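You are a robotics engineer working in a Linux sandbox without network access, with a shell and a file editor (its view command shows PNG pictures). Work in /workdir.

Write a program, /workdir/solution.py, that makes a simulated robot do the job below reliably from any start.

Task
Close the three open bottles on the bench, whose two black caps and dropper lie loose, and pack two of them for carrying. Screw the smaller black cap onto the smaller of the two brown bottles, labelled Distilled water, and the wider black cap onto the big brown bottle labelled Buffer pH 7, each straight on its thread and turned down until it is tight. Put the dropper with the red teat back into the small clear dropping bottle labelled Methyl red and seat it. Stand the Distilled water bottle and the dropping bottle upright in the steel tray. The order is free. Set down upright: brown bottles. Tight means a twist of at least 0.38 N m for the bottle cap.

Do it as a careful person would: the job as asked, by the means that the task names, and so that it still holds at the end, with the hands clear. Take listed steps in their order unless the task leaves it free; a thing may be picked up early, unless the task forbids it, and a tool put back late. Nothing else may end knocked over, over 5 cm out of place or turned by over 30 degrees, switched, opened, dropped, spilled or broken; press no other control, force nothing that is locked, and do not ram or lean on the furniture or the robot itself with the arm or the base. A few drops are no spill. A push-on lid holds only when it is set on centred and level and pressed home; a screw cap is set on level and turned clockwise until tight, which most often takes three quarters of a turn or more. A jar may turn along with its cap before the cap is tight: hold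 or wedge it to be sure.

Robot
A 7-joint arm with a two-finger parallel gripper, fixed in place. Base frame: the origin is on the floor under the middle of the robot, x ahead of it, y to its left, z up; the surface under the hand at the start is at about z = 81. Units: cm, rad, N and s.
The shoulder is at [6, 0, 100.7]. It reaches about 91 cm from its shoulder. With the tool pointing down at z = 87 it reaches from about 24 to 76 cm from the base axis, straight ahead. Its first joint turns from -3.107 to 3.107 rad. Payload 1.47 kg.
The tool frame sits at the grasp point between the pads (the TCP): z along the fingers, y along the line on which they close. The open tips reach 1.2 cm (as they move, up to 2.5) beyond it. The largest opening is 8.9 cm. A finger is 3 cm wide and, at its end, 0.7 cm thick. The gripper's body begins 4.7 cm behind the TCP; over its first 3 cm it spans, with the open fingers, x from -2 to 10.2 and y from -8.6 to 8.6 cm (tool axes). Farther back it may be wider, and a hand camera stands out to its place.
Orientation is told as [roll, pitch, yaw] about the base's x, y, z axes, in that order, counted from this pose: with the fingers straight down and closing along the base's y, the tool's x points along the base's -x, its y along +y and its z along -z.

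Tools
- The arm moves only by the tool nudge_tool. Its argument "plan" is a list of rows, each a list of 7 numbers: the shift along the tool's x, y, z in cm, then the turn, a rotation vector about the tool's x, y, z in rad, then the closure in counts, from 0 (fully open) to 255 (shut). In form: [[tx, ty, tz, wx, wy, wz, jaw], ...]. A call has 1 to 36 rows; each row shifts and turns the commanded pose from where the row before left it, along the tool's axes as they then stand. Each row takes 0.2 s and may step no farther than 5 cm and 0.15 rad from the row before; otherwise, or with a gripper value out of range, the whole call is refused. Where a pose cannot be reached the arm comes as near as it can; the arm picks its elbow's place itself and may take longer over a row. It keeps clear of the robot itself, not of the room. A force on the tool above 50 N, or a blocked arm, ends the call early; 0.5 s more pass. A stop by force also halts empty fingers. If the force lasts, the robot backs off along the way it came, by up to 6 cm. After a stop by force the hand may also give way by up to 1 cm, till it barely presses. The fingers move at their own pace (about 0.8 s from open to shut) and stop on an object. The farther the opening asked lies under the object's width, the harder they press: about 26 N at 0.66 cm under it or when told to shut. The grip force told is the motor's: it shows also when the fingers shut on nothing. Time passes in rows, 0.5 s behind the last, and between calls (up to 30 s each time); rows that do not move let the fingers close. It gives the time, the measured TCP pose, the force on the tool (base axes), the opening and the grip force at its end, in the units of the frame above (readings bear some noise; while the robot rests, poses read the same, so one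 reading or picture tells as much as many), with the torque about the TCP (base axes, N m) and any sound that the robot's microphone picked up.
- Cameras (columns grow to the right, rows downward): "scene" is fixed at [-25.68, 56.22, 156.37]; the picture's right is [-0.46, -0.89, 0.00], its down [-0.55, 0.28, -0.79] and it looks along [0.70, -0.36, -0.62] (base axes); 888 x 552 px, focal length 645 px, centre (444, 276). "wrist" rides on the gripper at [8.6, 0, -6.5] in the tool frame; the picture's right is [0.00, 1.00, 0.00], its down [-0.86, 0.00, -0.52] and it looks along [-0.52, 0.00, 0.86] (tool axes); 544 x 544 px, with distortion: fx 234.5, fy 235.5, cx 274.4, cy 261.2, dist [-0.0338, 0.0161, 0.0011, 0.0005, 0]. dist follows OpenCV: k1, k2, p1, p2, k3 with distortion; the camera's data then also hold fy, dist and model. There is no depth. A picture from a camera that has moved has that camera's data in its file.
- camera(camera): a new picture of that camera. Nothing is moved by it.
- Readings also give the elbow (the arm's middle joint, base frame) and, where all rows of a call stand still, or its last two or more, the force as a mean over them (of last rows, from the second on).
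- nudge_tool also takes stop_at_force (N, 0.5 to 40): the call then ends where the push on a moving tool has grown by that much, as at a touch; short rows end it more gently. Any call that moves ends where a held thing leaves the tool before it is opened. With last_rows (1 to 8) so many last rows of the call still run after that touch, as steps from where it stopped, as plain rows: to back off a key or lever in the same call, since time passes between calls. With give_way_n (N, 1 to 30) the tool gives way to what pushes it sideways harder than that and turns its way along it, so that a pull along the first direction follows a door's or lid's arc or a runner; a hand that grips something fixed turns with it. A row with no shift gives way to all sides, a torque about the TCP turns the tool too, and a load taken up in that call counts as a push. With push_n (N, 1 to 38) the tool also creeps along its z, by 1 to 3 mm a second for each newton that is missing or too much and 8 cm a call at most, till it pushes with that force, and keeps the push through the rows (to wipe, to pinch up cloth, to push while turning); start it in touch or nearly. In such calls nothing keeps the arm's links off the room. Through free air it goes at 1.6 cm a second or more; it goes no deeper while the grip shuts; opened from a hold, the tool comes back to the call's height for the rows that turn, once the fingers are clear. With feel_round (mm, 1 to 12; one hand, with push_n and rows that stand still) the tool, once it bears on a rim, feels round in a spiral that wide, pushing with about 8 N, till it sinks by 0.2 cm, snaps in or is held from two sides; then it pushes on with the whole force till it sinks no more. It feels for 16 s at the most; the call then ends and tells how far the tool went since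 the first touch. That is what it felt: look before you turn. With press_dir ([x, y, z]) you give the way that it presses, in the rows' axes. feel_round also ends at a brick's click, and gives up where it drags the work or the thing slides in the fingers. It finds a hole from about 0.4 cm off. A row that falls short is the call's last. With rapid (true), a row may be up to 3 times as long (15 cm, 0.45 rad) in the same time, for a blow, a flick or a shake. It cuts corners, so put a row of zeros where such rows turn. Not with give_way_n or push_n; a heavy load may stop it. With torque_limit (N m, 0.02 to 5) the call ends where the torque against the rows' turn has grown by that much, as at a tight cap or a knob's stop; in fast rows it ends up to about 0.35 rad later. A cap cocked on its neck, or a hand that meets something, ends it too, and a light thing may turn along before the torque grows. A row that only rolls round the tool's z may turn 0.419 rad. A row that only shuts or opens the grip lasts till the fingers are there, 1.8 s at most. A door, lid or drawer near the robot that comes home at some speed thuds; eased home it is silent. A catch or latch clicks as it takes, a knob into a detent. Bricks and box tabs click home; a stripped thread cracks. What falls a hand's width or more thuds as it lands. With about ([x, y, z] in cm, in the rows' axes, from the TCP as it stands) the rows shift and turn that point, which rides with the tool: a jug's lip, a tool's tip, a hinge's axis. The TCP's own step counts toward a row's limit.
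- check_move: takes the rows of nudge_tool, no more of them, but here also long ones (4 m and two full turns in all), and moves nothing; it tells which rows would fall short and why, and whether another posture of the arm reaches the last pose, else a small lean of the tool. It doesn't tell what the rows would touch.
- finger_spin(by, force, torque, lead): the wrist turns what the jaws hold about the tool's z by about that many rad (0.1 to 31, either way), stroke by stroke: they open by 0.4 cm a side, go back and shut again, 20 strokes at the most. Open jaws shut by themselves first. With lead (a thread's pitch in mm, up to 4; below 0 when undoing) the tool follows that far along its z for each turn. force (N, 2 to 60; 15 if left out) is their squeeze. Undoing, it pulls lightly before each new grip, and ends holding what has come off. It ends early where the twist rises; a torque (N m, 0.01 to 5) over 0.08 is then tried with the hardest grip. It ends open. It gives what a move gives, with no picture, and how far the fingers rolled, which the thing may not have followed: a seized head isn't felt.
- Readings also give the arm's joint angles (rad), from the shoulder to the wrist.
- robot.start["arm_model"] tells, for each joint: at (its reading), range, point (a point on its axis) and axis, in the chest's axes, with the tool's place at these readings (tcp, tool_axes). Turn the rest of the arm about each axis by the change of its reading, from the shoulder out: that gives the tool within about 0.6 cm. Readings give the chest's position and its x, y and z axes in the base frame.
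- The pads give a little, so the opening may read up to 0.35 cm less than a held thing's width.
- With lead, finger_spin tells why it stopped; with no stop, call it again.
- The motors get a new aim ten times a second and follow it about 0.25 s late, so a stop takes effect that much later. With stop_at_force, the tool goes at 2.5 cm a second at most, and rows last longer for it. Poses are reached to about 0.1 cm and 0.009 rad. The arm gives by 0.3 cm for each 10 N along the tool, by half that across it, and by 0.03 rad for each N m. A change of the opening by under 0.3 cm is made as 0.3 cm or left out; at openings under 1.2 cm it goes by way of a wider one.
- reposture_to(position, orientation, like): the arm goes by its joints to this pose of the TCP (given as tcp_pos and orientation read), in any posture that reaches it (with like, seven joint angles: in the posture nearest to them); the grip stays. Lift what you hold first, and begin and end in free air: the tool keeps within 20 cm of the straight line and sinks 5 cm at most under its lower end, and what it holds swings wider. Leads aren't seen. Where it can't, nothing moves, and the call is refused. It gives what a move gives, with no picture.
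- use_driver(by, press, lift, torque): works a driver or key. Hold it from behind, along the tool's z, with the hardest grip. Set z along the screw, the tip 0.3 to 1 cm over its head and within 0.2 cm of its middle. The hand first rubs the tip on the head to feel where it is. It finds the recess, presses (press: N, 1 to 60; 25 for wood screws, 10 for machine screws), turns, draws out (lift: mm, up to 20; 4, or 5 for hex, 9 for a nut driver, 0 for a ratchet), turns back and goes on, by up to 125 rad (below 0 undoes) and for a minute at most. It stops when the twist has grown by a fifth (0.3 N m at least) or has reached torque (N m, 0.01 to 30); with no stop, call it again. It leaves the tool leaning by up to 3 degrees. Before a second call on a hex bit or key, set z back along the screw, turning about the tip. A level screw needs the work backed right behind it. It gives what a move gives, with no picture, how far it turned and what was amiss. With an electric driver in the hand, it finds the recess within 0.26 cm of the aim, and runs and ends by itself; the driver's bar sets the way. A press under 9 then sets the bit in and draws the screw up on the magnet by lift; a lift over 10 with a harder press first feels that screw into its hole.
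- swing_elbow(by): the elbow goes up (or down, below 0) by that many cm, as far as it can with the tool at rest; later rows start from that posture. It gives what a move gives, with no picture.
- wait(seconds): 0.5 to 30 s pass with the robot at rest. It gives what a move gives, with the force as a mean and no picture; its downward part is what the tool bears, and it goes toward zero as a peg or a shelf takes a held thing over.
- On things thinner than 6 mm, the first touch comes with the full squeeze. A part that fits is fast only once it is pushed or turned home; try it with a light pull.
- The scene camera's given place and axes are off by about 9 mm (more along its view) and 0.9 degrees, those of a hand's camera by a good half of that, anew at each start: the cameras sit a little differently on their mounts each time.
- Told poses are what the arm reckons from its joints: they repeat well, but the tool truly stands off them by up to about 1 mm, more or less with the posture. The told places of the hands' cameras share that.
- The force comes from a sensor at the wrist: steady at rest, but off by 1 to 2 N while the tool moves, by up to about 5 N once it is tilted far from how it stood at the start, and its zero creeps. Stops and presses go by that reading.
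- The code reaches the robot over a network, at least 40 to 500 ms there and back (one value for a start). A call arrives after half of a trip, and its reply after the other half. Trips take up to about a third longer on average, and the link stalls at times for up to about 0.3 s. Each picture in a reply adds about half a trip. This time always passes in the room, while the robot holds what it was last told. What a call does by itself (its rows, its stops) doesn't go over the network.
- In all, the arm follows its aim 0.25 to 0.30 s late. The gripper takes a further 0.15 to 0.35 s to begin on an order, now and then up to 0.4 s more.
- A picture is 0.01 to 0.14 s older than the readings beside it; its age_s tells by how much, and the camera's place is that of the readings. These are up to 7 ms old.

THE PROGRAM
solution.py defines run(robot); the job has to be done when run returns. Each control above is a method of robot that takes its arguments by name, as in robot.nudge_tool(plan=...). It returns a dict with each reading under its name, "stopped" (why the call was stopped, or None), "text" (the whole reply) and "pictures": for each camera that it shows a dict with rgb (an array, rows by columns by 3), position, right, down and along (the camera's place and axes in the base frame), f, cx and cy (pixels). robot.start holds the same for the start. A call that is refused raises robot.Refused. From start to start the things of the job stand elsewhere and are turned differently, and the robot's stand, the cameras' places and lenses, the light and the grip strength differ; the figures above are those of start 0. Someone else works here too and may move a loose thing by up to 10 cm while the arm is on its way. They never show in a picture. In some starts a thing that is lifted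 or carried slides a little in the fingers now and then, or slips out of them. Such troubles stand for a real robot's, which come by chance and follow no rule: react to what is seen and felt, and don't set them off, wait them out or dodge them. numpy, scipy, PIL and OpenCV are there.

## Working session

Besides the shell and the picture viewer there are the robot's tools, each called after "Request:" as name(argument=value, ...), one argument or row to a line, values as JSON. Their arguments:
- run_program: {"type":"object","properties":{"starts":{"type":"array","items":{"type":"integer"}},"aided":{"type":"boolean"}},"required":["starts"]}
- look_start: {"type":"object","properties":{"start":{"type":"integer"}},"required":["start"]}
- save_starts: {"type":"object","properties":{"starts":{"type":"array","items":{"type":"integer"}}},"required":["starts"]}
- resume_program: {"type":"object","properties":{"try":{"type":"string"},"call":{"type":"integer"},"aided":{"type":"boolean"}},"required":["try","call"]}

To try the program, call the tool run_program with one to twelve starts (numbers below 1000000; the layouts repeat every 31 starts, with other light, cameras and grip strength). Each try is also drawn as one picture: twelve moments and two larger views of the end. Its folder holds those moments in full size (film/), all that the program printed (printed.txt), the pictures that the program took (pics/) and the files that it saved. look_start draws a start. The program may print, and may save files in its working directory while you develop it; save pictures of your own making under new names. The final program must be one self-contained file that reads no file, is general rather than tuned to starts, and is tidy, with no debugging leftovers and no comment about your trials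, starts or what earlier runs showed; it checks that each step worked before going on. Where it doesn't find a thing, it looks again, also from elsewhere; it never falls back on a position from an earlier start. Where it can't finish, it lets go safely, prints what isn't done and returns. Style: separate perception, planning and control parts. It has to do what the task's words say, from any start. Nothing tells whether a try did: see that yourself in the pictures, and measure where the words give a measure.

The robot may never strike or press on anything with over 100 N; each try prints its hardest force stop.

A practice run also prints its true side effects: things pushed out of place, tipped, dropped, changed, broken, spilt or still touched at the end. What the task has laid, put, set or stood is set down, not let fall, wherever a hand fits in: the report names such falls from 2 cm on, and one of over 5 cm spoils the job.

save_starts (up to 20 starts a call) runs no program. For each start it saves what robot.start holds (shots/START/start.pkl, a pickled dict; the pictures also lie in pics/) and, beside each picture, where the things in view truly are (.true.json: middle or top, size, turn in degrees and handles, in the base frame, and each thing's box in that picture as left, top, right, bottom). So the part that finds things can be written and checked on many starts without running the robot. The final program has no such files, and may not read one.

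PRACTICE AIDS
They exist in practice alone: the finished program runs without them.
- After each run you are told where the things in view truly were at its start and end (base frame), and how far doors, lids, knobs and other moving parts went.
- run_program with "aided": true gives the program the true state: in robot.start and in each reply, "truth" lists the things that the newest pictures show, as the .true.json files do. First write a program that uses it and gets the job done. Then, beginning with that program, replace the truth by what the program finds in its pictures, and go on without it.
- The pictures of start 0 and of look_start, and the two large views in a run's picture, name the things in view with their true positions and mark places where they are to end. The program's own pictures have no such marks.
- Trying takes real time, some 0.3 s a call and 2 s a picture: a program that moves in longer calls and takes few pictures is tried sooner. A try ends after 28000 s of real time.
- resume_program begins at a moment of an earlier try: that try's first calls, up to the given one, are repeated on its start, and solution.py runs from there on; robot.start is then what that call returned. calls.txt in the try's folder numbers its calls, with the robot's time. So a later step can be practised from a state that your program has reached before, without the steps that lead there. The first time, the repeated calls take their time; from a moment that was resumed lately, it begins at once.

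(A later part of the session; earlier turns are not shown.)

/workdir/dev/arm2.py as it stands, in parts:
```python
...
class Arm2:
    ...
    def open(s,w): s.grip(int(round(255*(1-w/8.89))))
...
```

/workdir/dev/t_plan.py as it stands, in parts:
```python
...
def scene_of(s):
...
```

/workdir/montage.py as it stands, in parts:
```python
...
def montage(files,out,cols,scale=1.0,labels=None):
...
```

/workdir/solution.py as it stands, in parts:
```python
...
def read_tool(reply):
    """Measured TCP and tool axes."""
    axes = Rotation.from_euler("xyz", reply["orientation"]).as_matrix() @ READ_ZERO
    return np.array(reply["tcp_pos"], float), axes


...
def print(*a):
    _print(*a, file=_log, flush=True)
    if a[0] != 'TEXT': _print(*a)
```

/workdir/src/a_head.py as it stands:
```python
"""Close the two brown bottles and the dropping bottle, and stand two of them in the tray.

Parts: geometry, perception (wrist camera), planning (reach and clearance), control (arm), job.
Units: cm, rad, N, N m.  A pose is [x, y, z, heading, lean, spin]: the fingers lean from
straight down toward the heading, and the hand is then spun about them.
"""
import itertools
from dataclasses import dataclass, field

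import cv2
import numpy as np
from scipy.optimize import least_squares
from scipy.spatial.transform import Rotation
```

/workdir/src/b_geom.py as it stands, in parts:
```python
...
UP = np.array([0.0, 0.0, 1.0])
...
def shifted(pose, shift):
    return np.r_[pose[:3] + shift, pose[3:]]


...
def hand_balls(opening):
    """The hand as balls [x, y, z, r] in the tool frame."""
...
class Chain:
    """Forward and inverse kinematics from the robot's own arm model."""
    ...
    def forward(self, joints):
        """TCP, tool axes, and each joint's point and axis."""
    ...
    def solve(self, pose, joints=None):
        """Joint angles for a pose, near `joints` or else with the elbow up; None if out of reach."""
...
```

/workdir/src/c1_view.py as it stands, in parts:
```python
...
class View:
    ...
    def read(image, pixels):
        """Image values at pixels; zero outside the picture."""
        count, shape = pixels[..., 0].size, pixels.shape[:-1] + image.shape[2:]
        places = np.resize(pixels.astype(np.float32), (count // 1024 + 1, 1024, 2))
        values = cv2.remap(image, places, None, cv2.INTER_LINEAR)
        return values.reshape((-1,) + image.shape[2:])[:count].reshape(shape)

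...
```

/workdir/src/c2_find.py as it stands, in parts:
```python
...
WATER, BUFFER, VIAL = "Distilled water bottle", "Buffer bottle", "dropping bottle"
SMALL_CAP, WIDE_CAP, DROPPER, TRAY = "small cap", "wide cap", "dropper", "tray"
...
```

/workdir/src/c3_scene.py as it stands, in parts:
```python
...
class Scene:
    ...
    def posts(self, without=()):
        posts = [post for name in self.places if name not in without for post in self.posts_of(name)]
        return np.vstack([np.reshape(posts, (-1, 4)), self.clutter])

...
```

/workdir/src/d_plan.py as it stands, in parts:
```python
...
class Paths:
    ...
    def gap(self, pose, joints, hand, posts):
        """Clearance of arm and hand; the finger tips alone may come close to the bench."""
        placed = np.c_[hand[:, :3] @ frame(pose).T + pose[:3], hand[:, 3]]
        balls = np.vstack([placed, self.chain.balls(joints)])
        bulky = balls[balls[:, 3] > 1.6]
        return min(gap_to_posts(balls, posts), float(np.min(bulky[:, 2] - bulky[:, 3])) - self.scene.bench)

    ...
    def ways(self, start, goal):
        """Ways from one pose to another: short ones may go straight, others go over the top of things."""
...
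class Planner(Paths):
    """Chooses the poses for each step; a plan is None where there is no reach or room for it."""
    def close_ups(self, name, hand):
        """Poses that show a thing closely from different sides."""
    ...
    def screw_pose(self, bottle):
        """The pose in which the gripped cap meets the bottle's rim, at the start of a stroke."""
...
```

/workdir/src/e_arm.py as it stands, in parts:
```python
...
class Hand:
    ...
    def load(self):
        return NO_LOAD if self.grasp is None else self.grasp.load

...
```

```bash
cd /workdir; ls runs/025_start105/pics | grep png | tr '\n' ' ' | cut -c1-1500; echo; grep camera runs/025_start105/calls.txt | awk '{printf "%s:%s ", $1,$2}'; echo; grep camera runs/025_start101/calls.txt | awk '{printf "%s:%s ", $1,$2}'; cat montage.py
```

```text
000_scene.png 000_wrist.png 003_wrist.png 006_wrist.png 008_wrist.png 011_wrist.png 013_wrist.png 016_wrist.png 020_wrist.png 023_wrist.png 025_wrist.png 028_wrist.png 032_wrist.png 042_wrist.png 050_wrist.png 052_wrist.png 055_wrist.png 057_wrist.png 114_wrist.png 116_wrist.png 118_wrist.png 120_wrist.png 123_wrist.png 125_wrist.png 129_wrist.png 132_wrist.png 134_wrist.png 136_wrist.png 140_wrist.png 149_wrist.png 155_wrist.png 158_wrist.png 160_wrist.png 162_wrist.png 208_wrist.png 210_wrist.png 213_wrist.png 215_wrist.png 217_wrist.png 219_wrist.png 223_wrist.png 225_wrist.png 227_wrist.png 230_wrist.png 233_wrist.png 247_wrist.png 249_wrist.png 252_wrist.png 254_wrist.png 256_wrist.png 258_wrist.png 261_wrist.png 264_wrist.png 266_wrist.png 268_wrist.png 271_wrist.png 281_wrist.png 283_wrist.png 285_wrist.png 287_wrist.png 289_wrist.png 292_wrist.png 295_wrist.png 297_wrist.png 299_wrist.png 301_wrist.png 305_wrist.png 312_wrist.png 314_wrist.png 317_wrist.png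 319_wrist.png 328_wrist.png 330_wrist.png 332_wrist.png 334_wrist.png 336_wrist.png 338_wrist.png 341_wrist.png 344_wrist.png 346_wrist.png 348_wrist.png 351_wrist.png 375_wrist.png 377_wrist.png 380_wrist.png 382_wrist.png 384_wrist.png 387_wrist.png 389_wrist.png 391_wrist.png 393_wrist.png 395_wrist.png 398_wrist.png 401_wrist.png 403_wrist.png 405_wrist.png 407_wrist.png 

3:3.6 5:6.5 7:9.3 9:12.2 11:17.2 13:20.8 16:30.1 18:48.0 20:51.6 22:55.7 25:62.2 33:75.2 39:88.2 41:91.9 43:95.9 45:98.4 92:174.4 94:177.2 96:180.0 98:182.8 100:187.9 102:191.5 105:200.8 107:212.2 109:216.0 111:220.8 114:230.5 122:243.8 128:255.7 130:259.3 132:265.1 134:267.8 176:337.9 178:340.7 180:343.5 182:346.4 184:351.4 186:355.1 189:364.7 191:374.9 193:378.6 195:382.6 198:387.9 211:425.5 213:428.2 215:431.1 217:433.9 219:438.9 221:442.6 224:451.9 226:460.6 228:464.2 230:468.2 233:475.0 242:495.6 244:498.5 246:501.3 248:504.1 250:509.1 252:512.7 255:522.2 257:531.0 259:534.6 261:538.6 264:545.0 271:565.7 273:569.3 275:573.4 277:581.5 285:607.0 287:609.8 289:612.6 291:615.4 293:620.5 295:624.1 298:633.6 300:642.8 302:646.5 304:650.5 307:655.7 330:707.9 332:710.8 334:713.6 336:716.4 338:721.4 341:728.9 343:731.7 345:734.5 347:737.3 349:742.3 352:749.9 354:752.8 356:755.7 358:758.5 360:763.5 
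3:3.7 5:6.2 7:8.7 9:11.2 11:15.9 13:19.3 16:28.2 18:44.8 20:48.1 22:52.0 25:58.2 33:69.8 39:83.1 41:86.4 43:90.1 45:92.3 99:167.8 101:170.3 103:172.8 105:175.4 107:180.2 109:183.5 112:192.4 114:203.9 116:207.2 118:211.0 121:220.0 129:232.2 135:243.1 137:246.4 139:250.1 141:252.3 183:319.2 185:321.7 187:324.3 189:326.8 191:331.6 193:334.9 196:343.8 198:353.8 200:357.2 202:360.9 205:366.1 218:410.3 220:412.8 222:415.3 224:417.8 226:422.5 228:425.8 231:434.7 233:443.0 235:446.4 237:450.1 240:456.5 249:476.1 251:478.6 253:481.2 255:483.7 257:488.4 259:491.7 262:500.6 264:509.4 266:512.7 268:516.4 272:532.5 279:550.0 281:553.3 283:557.0 285:563.4 293:586.9 295:589.4 297:591.9 299:594.4 301:599.1 303:602.4 306:611.3 308:619.1 310:622.5 312:626.3 315:631.4 328:670.0 330:672.5 332:675.0 334:677.5 336:682.2 339:689.1 341:691.6 343:694.1 345:696.6 347:701.3 350:708.3 352:710.8 354:713.3 356:715.8 358:720.5 361:727.4 363:729.9 365:732.4 367:734.9 369:739.7 import sys,cv2,numpy as np
def montage(files,out,cols,scale=1.0,labels=None):
    ims=[cv2.imread(f) if isinstance(f,str) else f for f in files]
    ims=[cv2.resize(i,None,fx=scale,fy=scale,interpolation=cv2.INTER_AREA if scale<1 else cv2.INTER_CUBIC) for i in ims]
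    h=max(i.shape[0] for i in ims); w=max(i.shape[1] for i in ims)
    rows=(len(ims)+cols-1)//cols
    M=np.zeros((rows*h,cols*w,3),np.uint8)
    for k,i in enumerate(ims):
        r,c=divmod(k,cols)
        M[r*h:r*h+i.shape[0],c*w:c*w+i.shape[1]]=i
        if labels: cv2.putText(M,str(labels[k]),(c*w+5,r*h+20),0,0.6,(0,255,255),2)
    cv2.imwrite(out,M)
```

```bash
cd /workdir; cat > dev/pics.py <<'E'
"""usage: pics.py run first count [cols scale crop(x0,y0,x1,y1)] : montage of the program's pictures by their order"""
import sys,glob; sys.path.insert(0,'/workdir')
from montage import *
def pics(run): return sorted(glob.glob(f'/workdir/runs/{run}/pics/*_wrist.png'),key=lambda f:int(f.split('/')[-1].split('_')[0]))[1:]
def times(run): return [float(l.split()[1]) for l in open(f'/workdir/runs/{run}/calls.txt') if 'camera' in l and l.split()[0].isdigit()]
def at(run,t):
    T=times(run); return pics(run)[int(np.argmin(np.abs(np.array(T)-t)))]
def gam(i,g=0.55): return (255*(i/255.)**g).astype(np.uint8)
E
python - <<'E'
exec(open('/workdir/dev/pics.py').read())
L=[('025_start105',t) for t in (545,565.7,569.3,581.5)]+[('025_start101',t) for t in (532.5,550,553.3,563.4)]
montage([gam(cv2.imread(at(*a)))[170:470,150:400] for a in L],'/workdir/view/a.png',4,1.5,[a[0][-3:]+' %d'%a[1] for a in L])
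E
```

```text
(no output)
```

View /workdir/view/a.png

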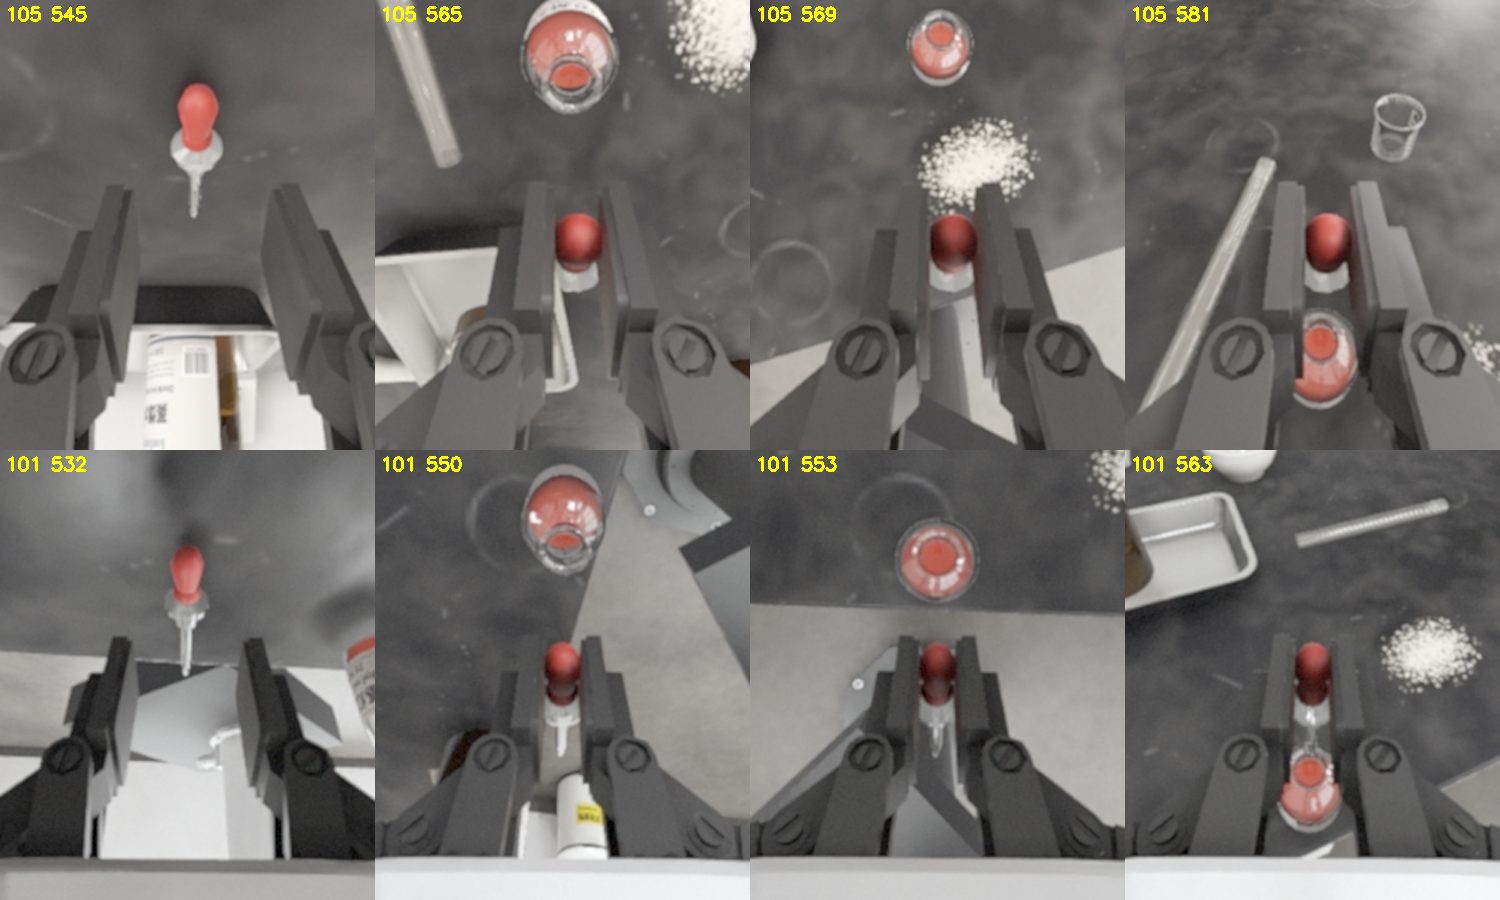

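```bash
cd /workdir; cat > dev/x2.py <<'E'

import pickle
def run(robot):
    np.set_printoptions(precision=2,suppress=True,linewidth=170)
    st=dict(robot.start)
    r=robot.wait(seconds=0.5); print(r['joint angles'],r['tcp_pos'],r['orientation'],r['width'])
    c=robot.camera(camera='wrist'); tcp,R=read_tool(r)
    for t in c['truth']:
        if t['name']=='dropper': print(t, (np.array(t['centre'])-tcp)@R)
E
cat src/{a_head,b_geom}.py dev/x2.py > solution.py; sed -n '262,278p' runs/025_start105/calls.txt | tr '\n' ';'; tail -3 runs/025_start102/calls.txt;  tail -3 runs/025_start103/calls.txt
```

```text
262 540.9 s nudge_tool;263 544.8 s nudge_tool;264 545.0 s camera;265 549.0 s nudge_tool;266 550.2 s wait;267 551.7 s nudge_tool;268 553.4 s nudge_tool;269 561.5 s nudge_tool;270 565.5 s nudge_tool;271 565.7 s camera;272 569.1 s nudge_tool;273 569.3 s camera;274 573.2 s nudge_tool;275 573.4 s camera;276 581.3 s nudge_tool;277 581.5 s camera;278 582.7 s nudge_tool;129 292.5 s nudge_tool
130 292.8 s camera
131 296.2 s nudge_tool
281 603.8 s nudge_tool
282 606.2 s nudge_tool
283 608.5 s nudge_tool
```

Request:
resume_program(
  try="025_start102",
  call=131,
  aided=true,
)

```text
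start 102: the program ran to its end; ended at 298 s after 2 calls; force stops 0; side effects: stock solution/cap is still touched; picture: runs/026_start102/film.png
truly, at the start (base frame, cm): reagent bottle middle [63.2, 10.6, 90.6], turned 149.0 degrees; reagent bottle middle [14.8, 42.4, 92.3], turned 129.0 degrees; dropping bottle middle [37.5, 27.9, 85.2], turned 101.0 degrees; steel tray top [46.7, 41.0, 81.3], turned -45.0 degrees; dropper middle [27.3, 27.3, 82.1], turned -45.0 degrees; bottle cap middle [43.1, 44.5, 82.7], turned -45.0 degrees; steel tray middle [46.7, 41.0, 83.1], turned -45.0 degrees; bottle cap middle [49.5, 38.2, 82.7], turned -45.0 degrees
truly, at the end (base frame, cm): reagent bottle middle [63.2, 10.5, 90.6], turned 147.0 degrees; reagent bottle middle [14.8, 42.4, 92.3], turned 129.0 degrees; dropping bottle middle [37.5, 27.9, 85.2], turned 101.0 degrees; steel tray top [46.7, 41.0, 81.3], turned -45.0 degrees; bottle cap middle [13.9, 37.1, 109.5], turned 18.0 degrees; dropper middle [27.3, 27.3, 82.1], turned -45.0 degrees; stirrer plate stir dial middle [7.7, 69.2, 86.0], turned to 0.0 degrees (shut 0.0, open 180.0); sponge middle [-7.1, 60.8, 82.6]; steel tray middle [46.7, 41.0, 83.1], turned -45.0 degrees
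truly, parts that move: stirrer plate stir dial turns from 0 (shut) to 180 (open) degrees: 0 at the start, 0 to 0 on the way, 0 at the end; end cupboard right drawer slides from 0 (shut) to 360 (open) mm: 0 at the start, 0 to 0 on the way, 0 at the end; end socket cover turns from 0 (shut) to 140 (open) degrees: -0 at the start, -0 to -0 on the way, -0 at the end; stirrer plate heat dial turns from 270 (shut) to 0 (open) degrees: 270 at the start, 270 to 270 on the way, 270 at the end
[2.323, -1.033, -0.593, 2.445, -0.822, 1.18, 0.649] [13.79, 36.58, 110.57] [-0.004, 0.552, -1.782] 4.24
{'name': 'dropper', 'centre': [27.3, 27.3, 82.1], 'size': [2.2, 2.2, 11.1], 'yaw': -45.0, 'tilt': 90, 'foot_top_z': [81.0, 83.2]} [-20.24  15.24  20.91]
```

Request:
resume_program(
  try="025_start105",
  call=264,
  aided=true,
)

```text
start 105: the program ran to its end; ended at 547 s after 2 calls; force stops 0; side effects: none; picture: runs/027_start105/film.png
truly, at the start (base frame, cm): reagent bottle middle [31.4, 28.2, 90.6], turned 15.0 degrees; reagent bottle middle [8.5, 45.9, 92.3], turned 74.0 degrees; dropping bottle middle [53.1, 25.3, 85.2], turned 50.0 degrees; steel tray top [43.1, 51.6, 81.3], turned -45.0 degrees; dropper middle [23.7, 37.9, 82.1], turned -45.0 degrees
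truly, at the end (base frame, cm): reagent bottle middle [40.0, 54.6, 91.0], turned 11.0 degrees; reagent bottle middle [8.5, 46.2, 92.3], turned 64.0 degrees; dropping bottle middle [53.1, 25.3, 85.2], turned 50.0 degrees; steel tray top [43.1, 51.6, 81.3], turned -45.0 degrees; dropper middle [23.7, 37.3, 81.9], turned -51.0 degrees; bottle cap middle [8.5, 46.2, 102.7], turned -103.0 degrees; steel tray middle [43.1, 51.6, 83.1], turned -45.0 degrees; bottle cap middle [40.0, 54.6, 99.5], turned 114.0 degrees; end cupboard right drawer middle [28.7, 49.8, 63.2], slid to 0.0 (shut 0.0, open 36.0); porcelain pestle middle [43.9, 68.0, 82.3], turned -45.0 degrees; comparison tube middle [62.9, 29.4, 82.1], turned -135.0 degrees
truly, parts that move: end cupboard right drawer slides from 0 (shut) to 360 (open) mm: 0 at the start, 0 to 0 on the way, 0 at the end; end socket cover turns from 0 (shut) to 140 (open) degrees: -0 at the start, -0 to -0 on the way, -0 at the end; stirrer plate stir dial turns from 0 (shut) to 180 (open) degrees: 0 at the start, 0 to 0 on the way, 0 at the end
[2.368, -0.88, -1.108, 2.665, -1.166, 1.031, -1.911] [20.52, 33.99, 88.96] [-0.002, -0.298, 0.815] 3.8
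{'name': 'dropper', 'centre': [23.7, 37.3, 81.9], 'size': [2.2, 2.2, 11.1], 'yaw': -51.0, 'tilt': 82, 'foot_top_z': [79.6, 84.1]} [-2.31 -0.03  8.1 ]
```

Request:
resume_program(
  try="025_start105",
  call=277,
  aided=true,
)

```text
start 105: the program ran to its end; ended at 583 s after 2 calls; force stops 0; side effects: dropping bottle/cap is still touched; picture: runs/028_start105/film.png
truly, at the start (base frame, cm): reagent bottle middle [31.4, 28.2, 90.6], turned 15.0 degrees; reagent bottle middle [8.5, 45.9, 92.3], turned 74.0 degrees; dropping bottle middle [53.1, 25.3, 85.2], turned 50.0 degrees; steel tray top [43.1, 51.6, 81.3], turned -45.0 degrees; dropper middle [23.7, 37.9, 82.1], turned -45.0 degrees
truly, at the end (base frame, cm): reagent bottle middle [40.0, 54.6, 91.0], turned 11.0 degrees; reagent bottle middle [8.5, 46.2, 92.3], turned 64.0 degrees; dropping bottle middle [53.1, 25.3, 85.2], turned 50.0 degrees; dropper middle [53.7, 25.0, 97.9], turned 17.0 degrees; comparison tube middle [62.9, 29.4, 82.1], turned -135.0 degrees; weighing beaker middle [67.2, 7.8, 84.0], turned -75.0 degrees; bottle cap middle [40.0, 54.6, 99.5], turned 114.0 degrees; steel tray middle [43.1, 51.6, 83.1], turned -45.0 degrees; porcelain mortar middle [68.6, 54.5, 84.1], turned -45.0 degrees
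truly, parts that move: end cupboard right drawer slides from 0 (shut) to 360 (open) mm: 0 at the start, 0 to 0 on the way, 0 at the end
[1.358, 0.087, -0.431, 2.171, -1.389, 1.257, 2.204] [51.47, 26.19, 102.44] [-0.007, 1.272, 2.632] 1.4
{'name': 'dropper', 'centre': [53.7, 24.9, 97.9], 'size': [2.2, 2.2, 11.1], 'yaw': 17.0, 'tilt': 16, 'foot_top_z': [92.2, 103.7]} [-3.58  0.06  3.8 ]
```

```bash
cd /workdir; cat > dev/t_r.py <<'E'
exec(open('dev/t_plan.py').read().split("if __name__")[0])
st=pickle.load(open('shots/9/start.pkl','rb')); ch=Chain(st); sc=scene_of(9); pl=Planner(ch,sc); del sc.places[WIDE_CAP]
q=np.array([2.323, -1.033, -0.593, 2.445, -0.822, 1.18, 0.649]); p=np.array([13.79,36.58,110.57,1.36,.552,0])
print(ch.forward(q)[0], ch.limits.T)
hand=np.vstack([hand_balls(4.24),[[0,0,1.35,2.2]]]); posts=sc.posts()
print(len(pl.close_ups(BUFFER,hand)),pl.close_ups(BUFFER,hand))
for goal in pl.close_ups(BUFFER,hand)[2:]+[shifted(pl.screw_pose(BUFFER),2*UP)]:
  print('goal',goal,ch.solve(goal),pl.gap(p,q,hand,posts),pl.gap(goal,ch.solve(goal),hand,posts))
  for poses in list(pl.ways(p,goal))[:2]:
    j=q
    for x in poses[::3]:
        j=ch.solve(x,j)
        if j is None: print('none'); break
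        print(x,j,round(pl.gap(x,j,hand,posts),2))
    print()
E
python dev/t_r.py; tail -8 runs/025_start102/log.txt
```

```text
[ 13.82  36.6  110.61] [[-3.05 -2.02 -3.05 -0.05 -3.05 -1.66 -3.05]
 [ 3.05  2.06  3.05  3.16  3.05  3.11  3.05]]
3 [array([ 13.35,  42.55, 112.75,   1.37,   0.  ,   1.4 ]), array([ 13.63,  36.64, 110.64,   1.37,   0.55,   0.  ]), array([ 16.33,  42.24, 112.75,   1.37,   0.  ,  -1.6 ])]
goal [ 16.33  42.24 112.75   1.37   0.    -1.6 ] [ 1.42 -0.13 -0.08  1.72 -0.01  1.55 -1.62] 4.2680592490914915 5.4500000000000055
[ 13.96  36.96 110.72   1.36   0.52  -0.11] [ 2.37 -1.01 -0.62  2.4  -0.81  1.22  0.54] 4.21
[ 14.47  38.09 111.15   1.36   0.4   -0.43] [ 2.5  -0.94 -0.7   2.26 -0.78  1.35  0.2 ] 4.19
[ 14.97  39.22 111.59   1.36   0.29  -0.75] [ 2.63 -0.88 -0.79  2.11 -0.75  1.47 -0.14] 4.38
[ 15.48  40.35 112.02   1.36   0.18  -1.07] [ 2.78 -0.82 -0.89  1.95 -0.72  1.59 -0.48] 4.75
[ 15.99  41.48 112.46   1.36   0.07  -1.39] [ 2.95 -0.78 -1.02  1.79 -0.7   1.72 -0.83] 5.16

[ 13.79  36.58 113.     1.36   0.55   0.  ] [ 2.34 -1.01 -0.56  2.38 -0.79  1.23  0.63] 6.48
[ 14.27  37.72 113.     1.36   0.44  -0.32] [ 2.46 -0.94 -0.65  2.25 -0.77  1.34  0.3 ] 6.09
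[ 14.76  38.86 113.     1.36   0.33  -0.64] [ 2.6  -0.88 -0.74  2.11 -0.74  1.46 -0.04] 5.84
[ 15.27  39.99 113.     1.36   0.22  -0.96] [ 2.74 -0.83 -0.85  1.97 -0.72  1.57 -0.38] 5.74
[ 15.79  41.12 113.     1.36   0.11  -1.28] [ 2.89 -0.78 -0.97  1.82 -0.7   1.69 -0.72] 5.71
[ 16.33  42.24 113.     1.37   0.    -1.6 ] [ 3.07 -0.76 -1.11  1.66 -0.69  1.81 -1.06] 5.7

goal [ 14.85  42.5  108.6    1.37   0.    -2.36] [ 1.52 -0.15 -0.14  1.86 -0.02  1.43 -2.34] 4.2680592490914915 1.2999999999999998
[ 13.84  36.86 110.48   1.36   0.53  -0.11] [ 2.36 -1.02 -0.61  2.42 -0.82  1.21  0.54] 4.05
[ 13.99  37.71 110.19   1.36   0.45  -0.45] [ 2.47 -0.99 -0.68  2.33 -0.82  1.3   0.21] 3.43
[ 14.14  38.55 109.91   1.36   0.37  -0.79] [ 2.59 -0.96 -0.75  2.25 -0.82  1.39 -0.12] 2.88
[ 14.29  39.4  109.63   1.36   0.29  -1.12] [ 2.7  -0.94 -0.82  2.16 -0.82  1.48 -0.45] 2.42
[ 14.45  40.24 109.35   1.36   0.21  -1.46] [ 2.82 -0.93 -0.9   2.06 -0.82  1.57 -0.78] 2.08
[ 14.6   41.09 109.07   1.36   0.13  -1.8 ] [ 2.95 -0.93 -0.97  1.96 -0.82  1.66 -1.11] 1.78
[ 14.75  41.94 108.79   1.36   0.05  -2.13] [ 3.07 -0.94 -1.04  1.86 -0.83  1.76 -1.44] 1.49

[ 13.79  36.58 113.     1.36   0.55   0.  ] [ 2.34 -1.01 -0.56  2.38 -0.79  1.23  0.63] 6.48
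[ 13.94  37.43 113.     1.36   0.47  -0.34] [ 2.45 -0.97 -0.63  2.28 -0.79  1.33  0.3 ] 6.18
[ 14.1   38.27 113.     1.36   0.39  -0.67] [ 2.57 -0.94 -0.69  2.19 -0.79  1.42 -0.03] 5.96
[ 14.25  39.12 113.     1.36   0.32  -1.01] [ 2.69 -0.91 -0.76  2.09 -0.78  1.52 -0.36] 5.81
[ 14.4   39.96 113.     1.36   0.24  -1.35] [ 2.81 -0.89 -0.84  1.99 -0.78  1.61 -0.69] 5.74
[ 14.55  40.81 113.     1.36   0.16  -1.68] [ 2.94 -0.88 -0.91  1.88 -0.78  1.71 -1.03] 5.72
[ 14.7   41.65 113.     1.36   0.08  -2.02] [ 3.07 -0.88 -0.99  1.76 -0.79  1.81 -1.36] 5.71
[ 14.85  42.5  113.     1.37   0.    -2.36] [ 3.2  -0.89 -1.06  1.64 -0.8   1.91 -1.69] 5.7

found dropper [27.35 27.2 ] 0.79 0.84
== screw_cap Buffer bottle 230.3
measure wide cap 3 [43.2 44.5] [-0.1   0.03] 0.22
measure wide cap 1 [43.13 44.53] [-0.07  0.03] 0.28
took 4.28 28.2
measure wide cap 1 [43.15 44.4 ] [-0.05 -0.1 ] 0.26
took 4.28 27.7
TROUBLE no clear way for the arm 292.5
```

```bash
cd /workdir; cat > dev/x2.py <<'E'

def run(robot):
    np.set_printoptions(precision=2,suppress=True,linewidth=170)
    def tr(r,tag):
        c=robot.camera(camera='wrist'); tcp,R=read_tool(r)
        for t in c['truth']:
            if t['name']=='dropper': print(tag,t['centre'],t['yaw'],t['tilt'],(np.array(t['centre'])-tcp)@R,r['width'],r['tcp_pos'])
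    r=robot.wait(seconds=0.5); R=read_tool(r)[1]; j=146
    d=R.T@[0,0,-0.5]
    r=robot.nudge_tool(plan=[[*d,0,0,0,j]]*10); tr(r,'down')
    r=robot.nudge_tool(plan=[[0,0,0,0,0,0,255]]); tr(r,'shut')
    for k in range(5):
        r=robot.nudge_tool(plan=[[*(-d),0,0,0,255]]*(2 if k<2 else 14)); tr(r,'up')
    for k in range(3):
        r=robot.wait(seconds=10); tr(r,'wait')
E
cat src/{a_head,b_geom}.py dev/x2.py > solution.py
```

```text
(no output)
```

Request:
resume_program(
  try="025_start105",
  call=264,
  aided=true,
)

```text
start 105: the program ran to its end; ended at 598 s after 21 calls; force stops 0; side effects: dropping bottle/cap is still touched; picture: runs/029_start105/film.png
truly, at the start (base frame, cm): reagent bottle middle [31.4, 28.2, 90.6], turned 15.0 degrees; reagent bottle middle [8.5, 45.9, 92.3], turned 74.0 degrees; dropping bottle middle [53.1, 25.3, 85.2], turned 50.0 degrees; steel tray top [43.1, 51.6, 81.3], turned -45.0 degrees; dropper middle [23.7, 37.9, 82.1], turned -45.0 degrees
truly, at the end (base frame, cm): reagent bottle middle [40.0, 54.6, 91.0], turned 11.0 degrees; reagent bottle middle [8.5, 46.2, 92.3], turned 64.0 degrees; dropping bottle middle [53.1, 25.3, 85.2], turned 50.0 degrees; steel tray top [43.1, 51.6, 81.3], turned -45.0 degrees; dropper middle [23.7, 37.3, 104.5], turned -56.0 degrees; bottle cap middle [8.5, 46.2, 102.7], turned -103.0 degrees; bottle cap middle [40.0, 54.6, 99.5], turned 114.0 degrees; steel tray middle [43.1, 51.6, 83.1], turned -45.0 degrees
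truly, parts that move: end cupboard right drawer slides from 0 (shut) to 360 (open) mm: 0 at the start, 0 to 0 on the way, 0 at the end
down [23.7, 37.3, 81.9] -51.0 82 [-3.77 -0.04  3.3 ] 3.8 [20.53, 34.0, 83.95]
shut [23.7, 37.3, 81.9] -50.0 83 [-3.77 -0.04  3.32] 1.4 [20.53, 34.0, 83.97]
up [23.7, 37.2, 82.4] -56.0 77 [-3.58 -0.08  3.78] 1.4 [20.53, 33.96, 84.96]
up [23.6, 37.3, 83.4] -56.0 77 [-3.56 -0.02  3.76] 1.4 [20.49, 34.04, 85.95]
up [23.6, 37.2, 90.4] -56.0 77 [-3.51 -0.04  3.78] 1.4 [20.5, 33.98, 92.98]
up [23.6, 37.3, 97.5] -56.0 77 [-3.52  0.02  3.78] 1.4 [20.54, 34.03, 100.08]
up [23.7, 37.3, 104.5] -56.0 77 [-3.54 -0.04  3.84] 1.4 [20.57, 34.05, 107.13]
wait [23.7, 37.3, 104.5] -56.0 77 [-3.56 -0.03  3.81] 1.4 [20.57, 34.04, 107.1]
wait [23.7, 37.3, 104.5] -56.0 77 [-3.56 -0.03  3.81] 1.4 [20.57, 34.04, 107.1]
wait [23.7, 37.3, 104.5] -56.0 77 [-3.56 -0.04  3.81] 1.4 [20.56, 34.04, 107.1]
```

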